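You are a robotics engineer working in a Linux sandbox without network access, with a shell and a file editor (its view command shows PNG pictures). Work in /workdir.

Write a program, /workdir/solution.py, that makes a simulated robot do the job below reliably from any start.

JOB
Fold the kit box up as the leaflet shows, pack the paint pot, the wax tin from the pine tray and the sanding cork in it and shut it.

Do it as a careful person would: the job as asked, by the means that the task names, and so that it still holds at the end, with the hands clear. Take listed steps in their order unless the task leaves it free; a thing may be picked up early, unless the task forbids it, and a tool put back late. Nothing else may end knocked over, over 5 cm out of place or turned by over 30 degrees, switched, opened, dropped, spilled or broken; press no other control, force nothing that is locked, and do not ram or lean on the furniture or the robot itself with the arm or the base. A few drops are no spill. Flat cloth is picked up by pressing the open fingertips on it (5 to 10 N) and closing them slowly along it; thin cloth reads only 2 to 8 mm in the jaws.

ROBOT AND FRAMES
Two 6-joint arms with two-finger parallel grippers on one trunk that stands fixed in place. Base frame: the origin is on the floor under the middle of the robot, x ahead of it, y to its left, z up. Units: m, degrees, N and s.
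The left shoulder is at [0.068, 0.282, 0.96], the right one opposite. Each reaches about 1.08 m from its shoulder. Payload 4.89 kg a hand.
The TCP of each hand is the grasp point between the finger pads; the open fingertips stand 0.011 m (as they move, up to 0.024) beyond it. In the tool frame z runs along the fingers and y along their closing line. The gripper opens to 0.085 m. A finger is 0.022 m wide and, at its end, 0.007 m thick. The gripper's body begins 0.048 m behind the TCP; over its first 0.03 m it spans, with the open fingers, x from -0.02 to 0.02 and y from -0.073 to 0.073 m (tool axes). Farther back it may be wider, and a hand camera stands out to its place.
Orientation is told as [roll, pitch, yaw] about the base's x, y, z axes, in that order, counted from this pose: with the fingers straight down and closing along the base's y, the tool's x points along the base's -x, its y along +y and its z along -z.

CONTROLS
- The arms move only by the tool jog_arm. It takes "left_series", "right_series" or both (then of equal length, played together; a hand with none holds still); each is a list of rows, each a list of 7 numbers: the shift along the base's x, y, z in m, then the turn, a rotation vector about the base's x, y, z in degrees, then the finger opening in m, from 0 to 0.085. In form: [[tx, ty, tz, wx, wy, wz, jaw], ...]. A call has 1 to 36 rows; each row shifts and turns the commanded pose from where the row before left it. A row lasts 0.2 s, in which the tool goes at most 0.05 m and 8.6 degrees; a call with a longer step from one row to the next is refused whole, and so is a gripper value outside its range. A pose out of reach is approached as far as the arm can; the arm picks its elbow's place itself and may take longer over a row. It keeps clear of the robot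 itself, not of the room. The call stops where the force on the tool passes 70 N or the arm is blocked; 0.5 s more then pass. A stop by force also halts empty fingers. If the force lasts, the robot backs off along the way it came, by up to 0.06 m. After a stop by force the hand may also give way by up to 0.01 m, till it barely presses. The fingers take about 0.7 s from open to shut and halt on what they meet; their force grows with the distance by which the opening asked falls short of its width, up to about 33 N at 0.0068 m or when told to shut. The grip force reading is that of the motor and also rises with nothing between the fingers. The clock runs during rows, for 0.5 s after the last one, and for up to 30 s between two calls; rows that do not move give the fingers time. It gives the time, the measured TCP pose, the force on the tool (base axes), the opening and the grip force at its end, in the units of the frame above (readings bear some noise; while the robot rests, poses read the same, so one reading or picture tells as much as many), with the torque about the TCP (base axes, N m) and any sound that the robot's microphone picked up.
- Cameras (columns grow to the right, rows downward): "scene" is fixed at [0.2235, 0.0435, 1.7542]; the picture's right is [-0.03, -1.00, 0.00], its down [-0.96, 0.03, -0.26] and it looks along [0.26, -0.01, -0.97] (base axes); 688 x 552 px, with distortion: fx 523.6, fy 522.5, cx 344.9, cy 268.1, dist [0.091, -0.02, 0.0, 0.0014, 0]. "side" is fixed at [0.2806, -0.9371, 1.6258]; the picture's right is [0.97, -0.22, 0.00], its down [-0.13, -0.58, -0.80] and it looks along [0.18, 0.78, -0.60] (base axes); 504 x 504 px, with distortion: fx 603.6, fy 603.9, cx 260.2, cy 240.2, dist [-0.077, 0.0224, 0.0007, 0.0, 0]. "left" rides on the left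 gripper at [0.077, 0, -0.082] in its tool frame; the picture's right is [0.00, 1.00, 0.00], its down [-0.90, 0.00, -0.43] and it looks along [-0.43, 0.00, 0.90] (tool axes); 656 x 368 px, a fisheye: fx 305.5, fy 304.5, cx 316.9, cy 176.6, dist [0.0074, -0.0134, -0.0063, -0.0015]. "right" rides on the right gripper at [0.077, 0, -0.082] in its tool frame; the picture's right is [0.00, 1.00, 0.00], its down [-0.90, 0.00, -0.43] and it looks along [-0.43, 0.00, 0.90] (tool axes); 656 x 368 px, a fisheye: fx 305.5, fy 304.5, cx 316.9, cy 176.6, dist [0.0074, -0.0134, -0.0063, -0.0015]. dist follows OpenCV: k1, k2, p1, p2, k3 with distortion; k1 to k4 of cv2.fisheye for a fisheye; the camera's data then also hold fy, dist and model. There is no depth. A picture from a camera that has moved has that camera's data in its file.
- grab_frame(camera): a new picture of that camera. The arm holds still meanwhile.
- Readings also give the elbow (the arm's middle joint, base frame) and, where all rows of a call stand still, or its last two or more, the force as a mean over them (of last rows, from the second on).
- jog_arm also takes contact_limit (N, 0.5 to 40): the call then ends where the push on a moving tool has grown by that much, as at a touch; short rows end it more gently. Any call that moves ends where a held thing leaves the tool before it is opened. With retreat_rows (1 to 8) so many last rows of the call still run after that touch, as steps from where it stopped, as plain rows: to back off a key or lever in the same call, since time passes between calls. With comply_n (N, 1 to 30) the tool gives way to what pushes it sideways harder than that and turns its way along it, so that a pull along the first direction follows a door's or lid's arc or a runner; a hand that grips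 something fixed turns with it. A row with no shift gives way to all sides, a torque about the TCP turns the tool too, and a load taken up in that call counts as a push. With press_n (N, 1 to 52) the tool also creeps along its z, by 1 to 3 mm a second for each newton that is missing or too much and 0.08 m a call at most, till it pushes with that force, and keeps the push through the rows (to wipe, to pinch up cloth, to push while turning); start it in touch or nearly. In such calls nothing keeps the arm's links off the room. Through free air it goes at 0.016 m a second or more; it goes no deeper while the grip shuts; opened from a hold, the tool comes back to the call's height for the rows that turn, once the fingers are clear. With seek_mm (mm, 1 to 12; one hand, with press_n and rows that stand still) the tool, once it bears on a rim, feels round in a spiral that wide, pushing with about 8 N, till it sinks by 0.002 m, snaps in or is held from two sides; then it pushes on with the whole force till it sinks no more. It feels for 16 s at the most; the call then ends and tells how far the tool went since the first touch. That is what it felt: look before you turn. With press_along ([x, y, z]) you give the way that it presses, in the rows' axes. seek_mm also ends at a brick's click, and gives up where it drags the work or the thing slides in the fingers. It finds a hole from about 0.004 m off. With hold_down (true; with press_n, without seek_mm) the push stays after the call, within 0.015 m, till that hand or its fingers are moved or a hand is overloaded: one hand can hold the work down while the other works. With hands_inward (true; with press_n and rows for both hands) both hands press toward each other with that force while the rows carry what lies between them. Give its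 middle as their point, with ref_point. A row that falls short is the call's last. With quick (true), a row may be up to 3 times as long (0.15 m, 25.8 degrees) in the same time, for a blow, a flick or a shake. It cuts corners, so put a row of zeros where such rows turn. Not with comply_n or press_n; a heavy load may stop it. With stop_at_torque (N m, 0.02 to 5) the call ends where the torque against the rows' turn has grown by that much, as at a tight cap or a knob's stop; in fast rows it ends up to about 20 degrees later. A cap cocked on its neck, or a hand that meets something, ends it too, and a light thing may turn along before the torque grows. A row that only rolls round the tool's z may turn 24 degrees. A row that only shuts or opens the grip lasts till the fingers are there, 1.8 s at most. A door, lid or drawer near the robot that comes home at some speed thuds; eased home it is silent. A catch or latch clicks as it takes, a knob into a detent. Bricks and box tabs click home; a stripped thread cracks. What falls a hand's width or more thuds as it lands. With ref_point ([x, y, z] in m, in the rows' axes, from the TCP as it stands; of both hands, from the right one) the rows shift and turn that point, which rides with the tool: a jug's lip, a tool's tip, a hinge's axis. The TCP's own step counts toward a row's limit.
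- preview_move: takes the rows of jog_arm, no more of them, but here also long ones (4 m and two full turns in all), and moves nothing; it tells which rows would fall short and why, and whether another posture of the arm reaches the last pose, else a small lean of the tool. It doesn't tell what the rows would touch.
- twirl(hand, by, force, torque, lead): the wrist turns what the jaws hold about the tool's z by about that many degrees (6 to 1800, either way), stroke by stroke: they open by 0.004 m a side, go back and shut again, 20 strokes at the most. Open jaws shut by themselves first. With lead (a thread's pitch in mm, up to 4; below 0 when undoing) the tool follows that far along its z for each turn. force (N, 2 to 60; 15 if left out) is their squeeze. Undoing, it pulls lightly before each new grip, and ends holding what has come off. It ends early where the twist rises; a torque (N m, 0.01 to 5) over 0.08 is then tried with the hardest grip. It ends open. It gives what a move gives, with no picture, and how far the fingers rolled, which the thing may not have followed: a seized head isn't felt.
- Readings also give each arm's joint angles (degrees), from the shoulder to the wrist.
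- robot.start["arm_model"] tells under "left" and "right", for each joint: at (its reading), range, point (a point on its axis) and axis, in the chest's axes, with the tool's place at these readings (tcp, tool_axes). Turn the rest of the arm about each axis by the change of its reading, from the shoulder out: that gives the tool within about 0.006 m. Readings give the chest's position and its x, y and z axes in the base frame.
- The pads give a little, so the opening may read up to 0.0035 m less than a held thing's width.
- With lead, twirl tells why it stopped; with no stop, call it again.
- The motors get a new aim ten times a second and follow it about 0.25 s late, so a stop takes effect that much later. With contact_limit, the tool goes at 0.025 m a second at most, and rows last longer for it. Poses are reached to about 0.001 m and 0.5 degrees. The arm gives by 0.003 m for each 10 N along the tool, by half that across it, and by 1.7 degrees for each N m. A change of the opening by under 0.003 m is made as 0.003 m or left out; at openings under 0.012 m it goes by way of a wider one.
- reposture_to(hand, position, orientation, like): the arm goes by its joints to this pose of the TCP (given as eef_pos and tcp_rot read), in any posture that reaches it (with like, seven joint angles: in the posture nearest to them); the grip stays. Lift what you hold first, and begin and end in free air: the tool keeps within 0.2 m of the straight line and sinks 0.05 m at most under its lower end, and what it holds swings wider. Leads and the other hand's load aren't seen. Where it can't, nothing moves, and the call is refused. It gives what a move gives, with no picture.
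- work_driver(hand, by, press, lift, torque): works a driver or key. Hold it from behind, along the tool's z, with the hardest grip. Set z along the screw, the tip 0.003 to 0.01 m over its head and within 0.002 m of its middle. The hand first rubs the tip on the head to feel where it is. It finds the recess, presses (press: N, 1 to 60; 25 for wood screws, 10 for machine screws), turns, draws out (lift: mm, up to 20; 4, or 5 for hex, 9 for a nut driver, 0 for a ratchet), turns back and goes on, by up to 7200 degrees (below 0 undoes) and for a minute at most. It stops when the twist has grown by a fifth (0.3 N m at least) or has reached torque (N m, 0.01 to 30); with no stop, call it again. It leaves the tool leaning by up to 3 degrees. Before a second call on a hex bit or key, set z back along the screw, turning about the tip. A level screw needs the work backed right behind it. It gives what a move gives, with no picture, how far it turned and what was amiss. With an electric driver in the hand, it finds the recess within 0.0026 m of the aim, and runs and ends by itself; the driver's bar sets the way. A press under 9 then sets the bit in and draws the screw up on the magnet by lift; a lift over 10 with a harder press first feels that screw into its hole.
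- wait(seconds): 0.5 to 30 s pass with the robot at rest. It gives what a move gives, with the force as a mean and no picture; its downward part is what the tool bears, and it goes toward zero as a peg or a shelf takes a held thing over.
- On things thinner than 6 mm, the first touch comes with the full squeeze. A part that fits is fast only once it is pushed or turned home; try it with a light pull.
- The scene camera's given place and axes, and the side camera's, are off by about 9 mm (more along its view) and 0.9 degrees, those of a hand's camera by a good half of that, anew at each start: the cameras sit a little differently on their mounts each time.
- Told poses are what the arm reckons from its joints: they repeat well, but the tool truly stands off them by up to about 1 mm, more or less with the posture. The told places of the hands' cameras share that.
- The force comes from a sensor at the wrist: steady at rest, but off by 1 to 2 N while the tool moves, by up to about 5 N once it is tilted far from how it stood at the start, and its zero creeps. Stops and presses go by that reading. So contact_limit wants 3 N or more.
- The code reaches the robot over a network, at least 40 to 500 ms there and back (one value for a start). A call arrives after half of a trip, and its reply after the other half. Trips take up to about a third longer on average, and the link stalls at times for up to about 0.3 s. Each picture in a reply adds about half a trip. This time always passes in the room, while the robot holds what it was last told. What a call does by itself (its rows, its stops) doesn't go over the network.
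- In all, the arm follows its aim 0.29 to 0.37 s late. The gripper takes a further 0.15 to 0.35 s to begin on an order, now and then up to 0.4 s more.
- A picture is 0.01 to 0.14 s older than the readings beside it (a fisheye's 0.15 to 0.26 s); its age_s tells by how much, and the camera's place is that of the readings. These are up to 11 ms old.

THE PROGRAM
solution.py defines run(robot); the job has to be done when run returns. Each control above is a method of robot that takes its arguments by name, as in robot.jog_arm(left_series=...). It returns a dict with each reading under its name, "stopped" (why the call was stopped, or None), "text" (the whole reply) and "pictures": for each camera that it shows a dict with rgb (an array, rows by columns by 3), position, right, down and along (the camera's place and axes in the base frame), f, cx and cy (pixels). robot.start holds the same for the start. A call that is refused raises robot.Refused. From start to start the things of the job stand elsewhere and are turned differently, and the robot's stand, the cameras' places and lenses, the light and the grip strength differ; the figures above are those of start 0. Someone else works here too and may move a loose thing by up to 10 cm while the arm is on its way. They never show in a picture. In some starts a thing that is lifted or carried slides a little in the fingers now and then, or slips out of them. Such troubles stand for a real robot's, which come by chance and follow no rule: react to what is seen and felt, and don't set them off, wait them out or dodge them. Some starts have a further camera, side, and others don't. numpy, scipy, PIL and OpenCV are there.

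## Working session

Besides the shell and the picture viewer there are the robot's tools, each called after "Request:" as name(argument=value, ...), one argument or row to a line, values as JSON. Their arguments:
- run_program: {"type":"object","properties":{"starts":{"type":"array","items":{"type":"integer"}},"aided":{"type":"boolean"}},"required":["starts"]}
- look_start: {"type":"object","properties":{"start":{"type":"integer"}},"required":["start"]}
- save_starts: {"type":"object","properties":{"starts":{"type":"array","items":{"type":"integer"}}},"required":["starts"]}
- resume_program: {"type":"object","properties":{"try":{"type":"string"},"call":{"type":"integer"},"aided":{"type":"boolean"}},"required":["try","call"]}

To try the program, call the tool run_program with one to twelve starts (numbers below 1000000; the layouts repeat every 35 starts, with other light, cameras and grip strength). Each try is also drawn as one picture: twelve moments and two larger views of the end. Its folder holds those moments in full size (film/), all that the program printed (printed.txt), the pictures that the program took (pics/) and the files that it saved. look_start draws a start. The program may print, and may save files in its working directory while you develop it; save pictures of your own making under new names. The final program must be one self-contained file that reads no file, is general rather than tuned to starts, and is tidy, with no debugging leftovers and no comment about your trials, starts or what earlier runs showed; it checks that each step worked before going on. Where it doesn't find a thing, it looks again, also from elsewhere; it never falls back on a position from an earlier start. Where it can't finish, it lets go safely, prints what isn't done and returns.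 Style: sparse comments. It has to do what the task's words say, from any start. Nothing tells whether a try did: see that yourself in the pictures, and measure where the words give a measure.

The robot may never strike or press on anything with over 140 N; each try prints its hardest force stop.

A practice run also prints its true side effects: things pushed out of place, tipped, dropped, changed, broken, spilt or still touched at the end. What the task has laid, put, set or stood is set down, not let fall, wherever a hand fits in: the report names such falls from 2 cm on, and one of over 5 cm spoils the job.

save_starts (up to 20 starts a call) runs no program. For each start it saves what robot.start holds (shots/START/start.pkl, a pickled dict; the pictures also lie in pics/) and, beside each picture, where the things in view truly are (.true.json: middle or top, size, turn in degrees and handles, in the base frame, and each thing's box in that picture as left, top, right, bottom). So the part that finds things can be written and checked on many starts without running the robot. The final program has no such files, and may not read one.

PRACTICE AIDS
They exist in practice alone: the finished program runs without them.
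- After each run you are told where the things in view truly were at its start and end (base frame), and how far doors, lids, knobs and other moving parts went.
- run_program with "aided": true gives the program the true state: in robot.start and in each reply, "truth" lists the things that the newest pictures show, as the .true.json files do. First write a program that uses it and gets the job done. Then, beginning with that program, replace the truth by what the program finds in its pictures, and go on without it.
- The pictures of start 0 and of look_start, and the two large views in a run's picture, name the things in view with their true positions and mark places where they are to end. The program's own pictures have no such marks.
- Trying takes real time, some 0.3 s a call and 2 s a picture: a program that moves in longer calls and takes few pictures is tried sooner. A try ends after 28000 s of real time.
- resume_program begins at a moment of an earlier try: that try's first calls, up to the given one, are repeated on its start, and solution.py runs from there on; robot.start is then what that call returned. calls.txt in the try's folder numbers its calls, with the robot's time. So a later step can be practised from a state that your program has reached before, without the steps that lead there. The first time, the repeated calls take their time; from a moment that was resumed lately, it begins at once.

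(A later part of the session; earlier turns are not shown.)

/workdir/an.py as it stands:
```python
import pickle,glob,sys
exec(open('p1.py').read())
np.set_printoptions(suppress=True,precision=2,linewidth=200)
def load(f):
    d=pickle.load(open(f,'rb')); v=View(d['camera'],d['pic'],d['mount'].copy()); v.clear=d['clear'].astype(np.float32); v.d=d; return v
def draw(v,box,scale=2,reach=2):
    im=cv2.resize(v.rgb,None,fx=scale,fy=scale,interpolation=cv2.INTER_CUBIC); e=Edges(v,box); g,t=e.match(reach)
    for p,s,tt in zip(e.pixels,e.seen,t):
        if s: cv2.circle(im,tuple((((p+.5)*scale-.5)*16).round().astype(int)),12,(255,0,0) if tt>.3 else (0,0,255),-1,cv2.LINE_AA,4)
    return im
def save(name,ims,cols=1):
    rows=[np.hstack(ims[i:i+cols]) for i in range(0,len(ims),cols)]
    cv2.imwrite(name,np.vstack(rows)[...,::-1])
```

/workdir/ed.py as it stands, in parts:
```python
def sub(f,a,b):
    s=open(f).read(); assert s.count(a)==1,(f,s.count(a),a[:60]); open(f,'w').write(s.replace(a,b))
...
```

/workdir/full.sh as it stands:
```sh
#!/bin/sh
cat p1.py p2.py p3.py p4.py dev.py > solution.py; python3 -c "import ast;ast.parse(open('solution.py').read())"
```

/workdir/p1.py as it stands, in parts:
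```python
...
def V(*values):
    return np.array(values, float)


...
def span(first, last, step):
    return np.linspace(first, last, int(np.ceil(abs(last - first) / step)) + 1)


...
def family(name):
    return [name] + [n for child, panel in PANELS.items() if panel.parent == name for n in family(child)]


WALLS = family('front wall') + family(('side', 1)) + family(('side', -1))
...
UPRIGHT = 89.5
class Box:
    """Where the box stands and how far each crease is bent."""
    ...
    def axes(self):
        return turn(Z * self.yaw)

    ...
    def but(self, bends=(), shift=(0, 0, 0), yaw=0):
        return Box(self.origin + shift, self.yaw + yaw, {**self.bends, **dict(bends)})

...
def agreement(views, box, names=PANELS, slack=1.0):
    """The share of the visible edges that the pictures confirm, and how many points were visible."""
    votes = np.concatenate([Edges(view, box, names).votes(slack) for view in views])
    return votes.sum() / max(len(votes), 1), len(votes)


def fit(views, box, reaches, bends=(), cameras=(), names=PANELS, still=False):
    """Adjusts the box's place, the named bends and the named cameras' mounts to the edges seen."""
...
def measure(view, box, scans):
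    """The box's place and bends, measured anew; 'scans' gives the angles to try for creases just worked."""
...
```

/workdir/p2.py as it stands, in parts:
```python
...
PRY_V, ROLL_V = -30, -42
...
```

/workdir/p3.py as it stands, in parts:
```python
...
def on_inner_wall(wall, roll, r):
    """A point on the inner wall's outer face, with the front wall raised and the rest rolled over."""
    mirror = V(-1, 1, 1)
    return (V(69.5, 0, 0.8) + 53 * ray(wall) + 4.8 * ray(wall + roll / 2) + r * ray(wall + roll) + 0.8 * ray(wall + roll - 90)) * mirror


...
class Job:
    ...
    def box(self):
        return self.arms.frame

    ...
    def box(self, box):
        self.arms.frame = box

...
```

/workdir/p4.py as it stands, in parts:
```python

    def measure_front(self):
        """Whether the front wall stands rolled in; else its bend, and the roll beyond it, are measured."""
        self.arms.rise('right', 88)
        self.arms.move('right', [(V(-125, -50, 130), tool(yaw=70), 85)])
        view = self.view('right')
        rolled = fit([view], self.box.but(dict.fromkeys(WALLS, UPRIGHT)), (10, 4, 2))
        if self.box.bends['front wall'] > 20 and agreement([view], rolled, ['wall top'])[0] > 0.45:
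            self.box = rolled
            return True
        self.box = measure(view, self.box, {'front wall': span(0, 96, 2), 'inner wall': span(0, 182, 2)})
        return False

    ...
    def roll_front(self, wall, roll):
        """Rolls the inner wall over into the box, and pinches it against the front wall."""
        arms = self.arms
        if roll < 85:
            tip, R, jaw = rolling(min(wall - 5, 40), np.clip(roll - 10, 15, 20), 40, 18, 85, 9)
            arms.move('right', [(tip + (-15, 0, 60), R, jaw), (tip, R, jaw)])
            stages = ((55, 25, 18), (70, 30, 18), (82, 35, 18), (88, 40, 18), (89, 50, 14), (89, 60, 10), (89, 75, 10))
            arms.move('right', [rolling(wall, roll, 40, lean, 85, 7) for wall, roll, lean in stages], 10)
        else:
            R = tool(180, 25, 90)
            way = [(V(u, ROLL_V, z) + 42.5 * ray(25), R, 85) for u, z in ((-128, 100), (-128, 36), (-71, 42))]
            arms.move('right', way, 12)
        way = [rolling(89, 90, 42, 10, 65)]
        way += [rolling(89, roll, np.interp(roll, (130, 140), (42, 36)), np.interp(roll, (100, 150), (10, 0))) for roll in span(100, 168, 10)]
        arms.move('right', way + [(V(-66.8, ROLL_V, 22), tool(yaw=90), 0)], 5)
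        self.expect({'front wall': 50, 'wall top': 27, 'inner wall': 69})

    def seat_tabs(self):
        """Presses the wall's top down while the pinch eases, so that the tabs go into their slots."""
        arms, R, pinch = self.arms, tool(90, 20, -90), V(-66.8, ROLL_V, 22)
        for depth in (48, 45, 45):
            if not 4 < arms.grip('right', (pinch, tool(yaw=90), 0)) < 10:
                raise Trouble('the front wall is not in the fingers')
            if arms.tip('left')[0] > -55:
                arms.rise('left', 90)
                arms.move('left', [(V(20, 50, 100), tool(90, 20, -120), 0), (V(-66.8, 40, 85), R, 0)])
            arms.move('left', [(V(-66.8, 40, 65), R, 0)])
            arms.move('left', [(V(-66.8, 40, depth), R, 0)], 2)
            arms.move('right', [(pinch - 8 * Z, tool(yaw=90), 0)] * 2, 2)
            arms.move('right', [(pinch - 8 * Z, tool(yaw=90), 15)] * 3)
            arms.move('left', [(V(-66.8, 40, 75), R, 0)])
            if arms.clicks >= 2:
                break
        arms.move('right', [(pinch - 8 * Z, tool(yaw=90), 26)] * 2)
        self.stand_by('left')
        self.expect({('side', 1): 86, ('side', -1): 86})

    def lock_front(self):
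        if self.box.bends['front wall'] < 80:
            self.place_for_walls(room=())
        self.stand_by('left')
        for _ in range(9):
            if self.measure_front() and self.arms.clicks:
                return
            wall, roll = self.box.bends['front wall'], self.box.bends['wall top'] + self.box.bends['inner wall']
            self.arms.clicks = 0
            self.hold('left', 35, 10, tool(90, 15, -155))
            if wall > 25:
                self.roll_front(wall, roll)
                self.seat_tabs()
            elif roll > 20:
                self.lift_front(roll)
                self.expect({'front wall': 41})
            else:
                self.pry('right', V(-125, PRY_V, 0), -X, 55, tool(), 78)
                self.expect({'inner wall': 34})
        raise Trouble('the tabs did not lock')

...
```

View /workdir/a.png

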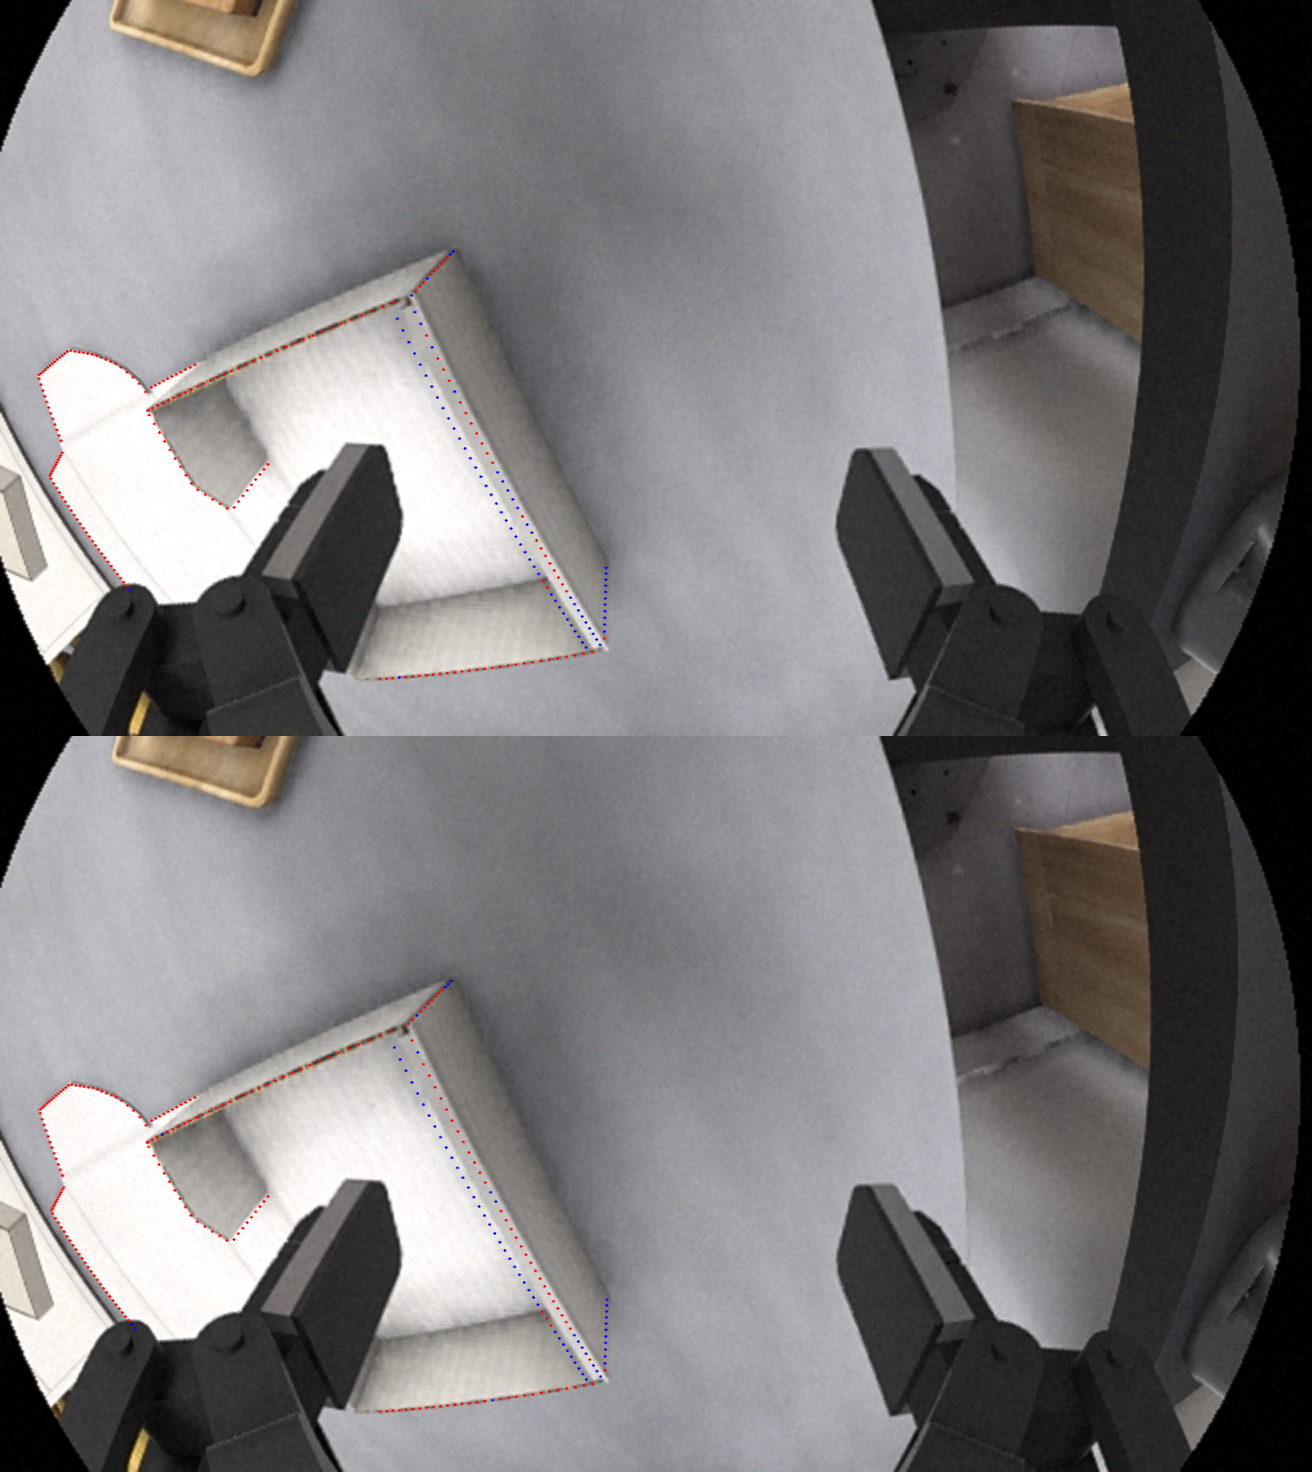

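```bash
cd /workdir && sed -n '1,/turn_ears_in/p' runs/050_start5/log.txt | cut -c1-170; for r in runs/04[789]_start* runs/050_start*; do echo $r $(grep -E "\] right " $r/log.txt | cut -d']' -f2-3) $(grep -E "calib" $r/log.txt | sed 's/.*err//' ); done
```

```text
[6 9s] overl 475,184,-18 err 3.0,-1.1,0.2
[6 9s] -- locate
[12 20s] overl 475,184,-18 err 2.6,-1.0,0.1
[27 42s] calib 472,184,-18 err -0.5,-0.9,0.1
[27 42s] left [ 0.7 -5.2  4.3  0.1 -0.2 -0. ] z 740.4
[29 47s] == survey
[35 54s] overl 471,184,-18 err -1.2,-0.9,0.1
[46 78s] overl 532,160,-1 err -0.6,-0.4,0.0
[51 88s] overr 528,157,-2 err -5.3,-2.7,-0.6
[66 110s] calib 536,159,-1 err 3.0,-0.9,-0.1
[66 110s] right [ 1.3  4.8  9.3  0.1  0.7 -0.3] z 740.4
[66 110s] == lay_out
[78 131s] lookl 534,160,-1 err 0.7,-0.1,-0.0
[90 151s] lookl 534,160,-1 err 0.9,-0.2,-0.1 sL=37(36)
[97 173s] lookl 534,161,-2 err 0.8,1.4,-0.6 sL=89(86) eLb=0(-8) eLf=0(-8)
[110 192s] lookr 536,158,-1 err 2.7,-1.6,-0.0 eLb=-6(-8) eLf=-6(-8)
[122 212s] lookr 536,159,-1 err 3.1,-0.9,-0.1 sR=36(35)
[129 234s] lookr 536,159,-1 err 3.1,-1.1,0.1 sR=85(85) eRb=0(-5) eRf=0(-5)
[129 234s] == raise_sides
[139 249s] lookr 537,159,-1 err 3.5,-0.9,0.0 eRb=-7(-5)
[156 308s] lookr 537,159,-1 err 3.1,-0.8,-0.0 eRb=88(88) eRf=88(89)
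[167 325s] lookl 534,160,-1 err 0.3,-1.2,0.1
[184 385s] lookl 535,160,-1 err 0.7,-0.6,0.1 eLb=90(89) eLf=88(89)
[184 385s] == turn_ears_in
runs/047_start14
runs/047_start23 right [ 0.6 -0.1 3.6 0.6 0. -0.2] z 740.0 0.1,1.0,0.5 -0.1,-0.4,-0.1
runs/047_start25 right [ 0.8 1.3 9.2 0.2 0.8 -0.1] z 740.5 -0.2,0.7,0.2 1.6,-0.1,0.6
runs/048_start14 right [ 2.9 1.5 2.3 0.4 0.5 -0.2] z 739.9 -0.2,-2.0,-0.4 -0.0,0.5,0.5
runs/048_start2 right [-3.4 1.3 6.1 -0.2 -0. 0.2] z 739.8 0.4,0.6,-0.2 -0.7,0.7,0.3
runs/048_start8 right [ 5.2 0.6 -8.5 0. 0.6 -0.4] z 740.3 0.9,0.7,0.2 0.0,-0.3,0.2
runs/048_start9 right [-1.5 -0.2 14.2 0. 0.4 0.7] z 740.1 -0.8,0.6,0.1 1.4,-1.0,0.4
runs/049_start10 right [ 1.1 2.9 -0. 0.2 -0.4 -0.3] z 740.2 0.1,-1.1,0.3 0.7,1.1,0.1
runs/049_start13 right [ 5.7 -0.6 12.9 -0.1 0. -0.1] z 740.5 0.1,2.1,-0.3 0.6,0.7,-0.0
runs/049_start30 right [2.9 2.1 4.2 0.3 0.1 0.3] z 740.7 0.3,2.0,-0.1 -0.5,-0.2,-0.3
runs/049_start31 right [-0.7 -0.4 -0.6 0.3 -0.1 -0.2] z 739.7 -0.6,-0.8,0.2 1.4,-0.6,-0.2
runs/049_start34 right [ 1.7 2. -10.5 -0.1 0.1 0.6] z 740.5 1.0,0.3,-0.1 -0.1,-0.0,-0.4
runs/049_start4 right [ 2.2 1.5 1.5 -0.2 0.1 -0.1] z 740.2 2.0,0.0,-0.4 0.8,-0.2,-0.4
runs/050_start1 right [ 6.1 2.1 8.1 -0. -0.2 0.2] z 739.9 -1.0,-0.8,-0.6 1.1,-0.2,-0.3
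runs/050_start11 right [ 0.1 1.9 -5.6 -0.1 0.4 0.6] z 740.1 -0.8,0.3,-0.3 0.7,-0.2,0.5
runs/050_start12 right [ 7.4 2.2 -2.5 -0.2 0.3 -0.5] z 740.2 0.2,-0.5,0.2 1.6,0.2,-0.3
runs/050_start3 right [ 2.9 -3. -3.1 0.2 0.4 -0.6] z 740.2 0.5,2.4,0.0 -0.2,-0.2,0.3
runs/050_start5 right [ 1.3 4.8 9.3 0.1 0.7 -0.3] z 740.4 -0.5,-0.9,0.1 3.0,-0.9,-0.1
runs/050_start6 right [ 3. -3.6 -8.6 0.2 -0.1 -0.1] z 740.4 0.3,-1.6,0.6 -0.0,-0.1,-0.3
runs/050_start7 right [ 2.3 0.1 2. 0. -0.1 -0.2] z 740.4 0.8,0.4,0.4 -0.4,0.3,-0.4
```

```bash
cd /workdir && cat > t8.py <<'EOF'
from an import *
import glob
from multiprocessing import Pool
def one(f):
    d=pickle.load(open(f,'rb'))
    if d['by']!='measure_front' or not d['true']: return
    v=load(f); box=Box(*d['box']); t=Box(*d['true'])
    rolled=fit([v],box.but(dict.fromkeys(WALLS,UPRIGHT)),(10,4,2))
    sc=[agreement([v],rolled.but(shift=rolled.axes[:,0]*du),['wall top'])[0] for du in range(-6,7)]
    try:
        m=measure(v,box,{'front wall':span(0,96,2),'inner wall':span(0,182,2)})
        fam=family('front wall'); a=agreement([v],m,fam); est=(round(m.bends['front wall']),round(m.bends['wall top']+m.bends['inner wall']))
    except Trouble: a=(0,0); est=None
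    return (round(t.bends['front wall']),round(t.bends['wall top']+t.bends['inner wall']),round(max(sc),2),int(np.argmax(sc))-6,est,round(a[0],2),a[1],f[5:])
fs=sorted(glob.glob('runs/0[345][0-9]_start*/v*.pkl'))
with Pool(4) as p: R=[r for r in p.map(one,fs,20) if r]
for r in sorted(R):
    if r[0]>10: print(*r)
print(max(r[2] for r in R if r[0]<=10))
EOF
nproc; time python3 t8.py
```

```text
2
42 36 0.38 -6 (42, 35) 0.88 87 050_start6/v212.pkl
44 32 0.34 -5 (44, 32) 0.91 83 050_start7/v212.pkl
45 31 0.37 -6 (45, 32) 0.94 82 048_start14/v243.pkl
45 33 0.36 -6 (45, 33) 0.88 85 049_start34/v213.pkl
45 34 0.3 -4 (44, 35) 0.89 85 037_start0/v246.pkl
46 30 0.35 -6 (44, 34) 0.85 84 048_start2/v224.pkl
46 31 0.29 -2 (44, 34) 0.85 84 048_start8/v223.pkl
46 31 0.33 -6 (45, 32) 0.87 83 049_start4/v231.pkl
46 33 0.34 -6 (46, 32) 0.87 85 048_start9/v248.pkl
46 34 0.35 -2 (44, 35) 0.88 84 040_start25/v247.pkl
47 28 0.35 -6 (45, 32) 0.88 86 049_start31/v212.pkl
47 29 0.33 -1 (42, 36) 0.8 81 037_start25/v275.pkl
47 29 0.34 -6 (45, 32) 0.86 84 040_start23/v260.pkl
47 30 0.33 -5 (47, 30) 0.87 82 049_start30/v246.pkl
47 31 0.3 -5 (45, 33) 0.84 82 049_start10/v244.pkl
47 32 0.33 -2 (45, 34) 0.9 88 050_start3/v214.pkl
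48 27 0.32 -3 (43, 34) 0.85 82 047_start25/v228.pkl
48 28 0.33 -1 (45, 31) 0.88 84 047_start23/v277.pkl
48 29 0.32 -6 (44, 34) 0.88 85 050_start11/v210.pkl
48 30 0.3 -4 (46, 32) 0.86 83 037_start21/v229.pkl
48 30 0.31 -6 (46, 31) 0.83 82 049_start13/v229.pkl
48 30 0.34 -6 (45, 33) 0.85 80 050_start5/v213.pkl
48 31 0.29 -6 (45, 36) 0.76 82 050_start12/v211.pkl
48 32 0.34 -1 (46, 34) 0.79 82 050_start1/v233.pkl
49 29 0.3 -2 (47, 31) 0.83 84 037_start25/v241.pkl
50 55 0.66 -6 (43, 64) 0.81 78 037_start25/v356.pkl
50 96 0.04 -3 (48, 27) 0.54 89 040_start23/v342.pkl
50 96 0.1 5 (55, 4) 0.4 81 040_start23/v317.pkl
50 96 0.19 6 (55, -4) 0.41 76 040_start23/v296.pkl
51 55 0.71 -6 (47, 58) 0.83 78 037_start25/v318.pkl
90 179 0.69 0 (95, 164) 0.25 100 049_start10/v262.pkl
90 179 0.71 -1 (89, 94) 0.36 114 047_start23/v295.pkl
90 179 0.72 -1 (89, 93) 0.33 116 048_start8/v241.pkl
90 179 0.72 -1 (93, 166) 0.28 105 050_start12/v229.pkl
90 179 0.72 -1 (94, 88) 0.21 112 049_start30/v265.pkl
90 179 0.72 0 (91, 91) 0.38 115 049_start34/v237.pkl
90 179 0.73 -4 (92, 91) 0.22 114 050_start5/v341.pkl
90 179 0.73 -2 (89, 93) 0.36 115 049_start4/v249.pkl
90 179 0.73 -2 (94, 151) 0.31 104 037_start0/v264.pkl
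90 179 0.73 -1 (93, 89) 0.24 115 048_start14/v261.pkl
90 179 0.73 -1 (95, 170) 0.32 99 048_start2/v243.pkl
90 179 0.73 0 (95, 88) 0.18 107 048_start9/v266.pkl
90 179 0.73 0 (96, 162) 0.28 98 050_start6/v230.pkl
90 179 0.74 -3 (92, 91) 0.22 114 050_start5/v271.pkl
90 179 0.74 -3 (92, 92) 0.24 114 050_start5/v478.pkl
90 179 0.74 -2 (88, 94) 0.38 114 050_start5/v513.pkl
90 179 0.74 -2 (89, 93) 0.35 116 049_start13/v247.pkl
90 179 0.74 -2 (94, 164) 0.33 105 050_start11/v228.pkl
90 179 0.74 -1 (95, 166) 0.31 100 037_start21/v247.pkl
90 179 0.74 0 (95, 150) 0.3 101 050_start5/v410.pkl
90 179 0.75 -3 (93, 152) 0.33 105 050_start5/v306.pkl
90 179 0.75 -3 (93, 180) 0.33 105 050_start5/v238.pkl
90 179 0.75 -3 (93, 180) 0.33 105 050_start5/v663.pkl
90 179 0.75 -2 (88, 95) 0.37 114 050_start5/v559.pkl
90 179 0.75 -2 (88, 95) 0.39 114 050_start5/v536.pkl
90 179 0.75 -1 (91, 91) 0.24 114 047_start25/v246.pkl
90 179 0.75 -1 (96, 179) 0.31 97 050_start7/v230.pkl
90 179 0.75 0 (95, 148) 0.28 100 050_start1/v251.pkl
90 179 0.76 -3 (93, 148) 0.34 105 050_start5/v592.pkl
90 179 0.76 -3 (93, 181) 0.34 105 050_start5/v698.pkl
90 179 0.76 -2 (89, 94) 0.4 115 050_start3/v232.pkl
90 179 0.76 -1 (93, 170) 0.33 105 040_start25/v265.pkl
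90 179 0.76 0 (89, 94) 0.39 114 050_start5/v767.pkl
90 179 0.76 0 (93, 180) 0.34 105 050_start5/v627.pkl
90 179 0.76 0 (95, 61) 0.23 69 037_start25/v378.pkl
90 179 0.77 -2 (93, 90) 0.22 114 050_start5/v376.pkl
90 179 0.77 -1 (89, 94) 0.39 114 050_start5/v838.pkl
90 179 0.77 0 (89, 94) 0.39 114 050_start5/v731.pkl
90 179 0.77 0 (90, 93) 0.4 114 049_start31/v230.pkl
90 179 0.78 -1 (89, 94) 0.4 114 050_start5/v802.pkl
0.4
real	0m50.794s
user	1m22.005s
sys	0m1.668s
```

```bash
cd /workdir && cat ed.py mk.sh st.py && cat e.py | head -30
```

```text
def sub(f,a,b):
    s=open(f).read(); assert s.count(a)==1,(f,s.count(a),a[:60]); open(f,'w').write(s.replace(a,b))
def cut(f,a,b,new):
    s=open(f).read(); i=s.index(a); j=s.index(b,i) if b else len(s); open(f,'w').write(s[:i]+new+s[j:])
#!/bin/sh
cat p1.py p2.py p3.py p4.py dev.py s.py e.py > solution.py 2>/dev/null; python3 -c "import ast;ast.parse(open('solution.py').read())"
import sys,pickle,glob
d=glob.glob(f'runs/{sys.argv[1]}*')[0]; S=pickle.load(open(f'{d}/state_{sys.argv[2]}.pkl','rb'))
import numpy as np
S['box']=(S['box'][0],float(S['box'][1]),{k:float(v) for k,v in S['box'][2].items()})
open('s.py','w').write('S='+repr(S)+'\n'); print(d.split('/')[1],'call',S['n'])
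def run(robot):
    print(robot.start['text'][:1200])
```

```bash
cd /workdir && cat > x.py <<'EOF'
from ed import *
sub('p4.py','"""Whether the front wall stands rolled in; else its bend','"""Whether the tabs have clicked and the front wall stands; else its bend')
sub('p4.py',"""        if self.box.bends['front wall'] > 20 and agreement([view], rolled, ['wall top'])[0] > 0.45:
""","""        top = max(agreement([view], rolled.but(shift=u * rolled.axes[:, 0]), ['wall top'])[0] for u in span(-6, 6, 1))
        if self.arms.clicks and top > 0.52:
""")
sub('p4.py',"if self.measure_front() and self.arms.clicks:","if self.measure_front():")
sub('p4.py',"            self.arms.clicks = 0\n","")
sub('p4.py',"""V(-66.8, ROLL_V, 22)
        for depth""","""V(-66.8, ROLL_V, 22)
        before = arms.clicks
        for depth""")
sub('p4.py',"if arms.clicks >= 2:","if arms.clicks >= before + 2:")
EOF
python3 x.py && ./full.sh && sed -n 1,14p p4.py
```

```text
    def measure_front(self):
        """Whether the tabs have clicked and the front wall stands; else its bend, and the roll beyond it, are measured."""
        self.arms.rise('right', 88)
        self.arms.move('right', [(V(-125, -50, 130), tool(yaw=70), 85)])
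        view = self.view('right')
        rolled = fit([view], self.box.but(dict.fromkeys(WALLS, UPRIGHT)), (10, 4, 2))
        top = max(agreement([view], rolled.but(shift=u * rolled.axes[:, 0]), ['wall top'])[0] for u in span(-6, 6, 1))
        if self.arms.clicks and top > 0.52:
            self.box = rolled
            return True
        self.box = measure(view, self.box, {'front wall': span(0, 96, 2), 'inner wall': span(0, 182, 2)})
        return False
```

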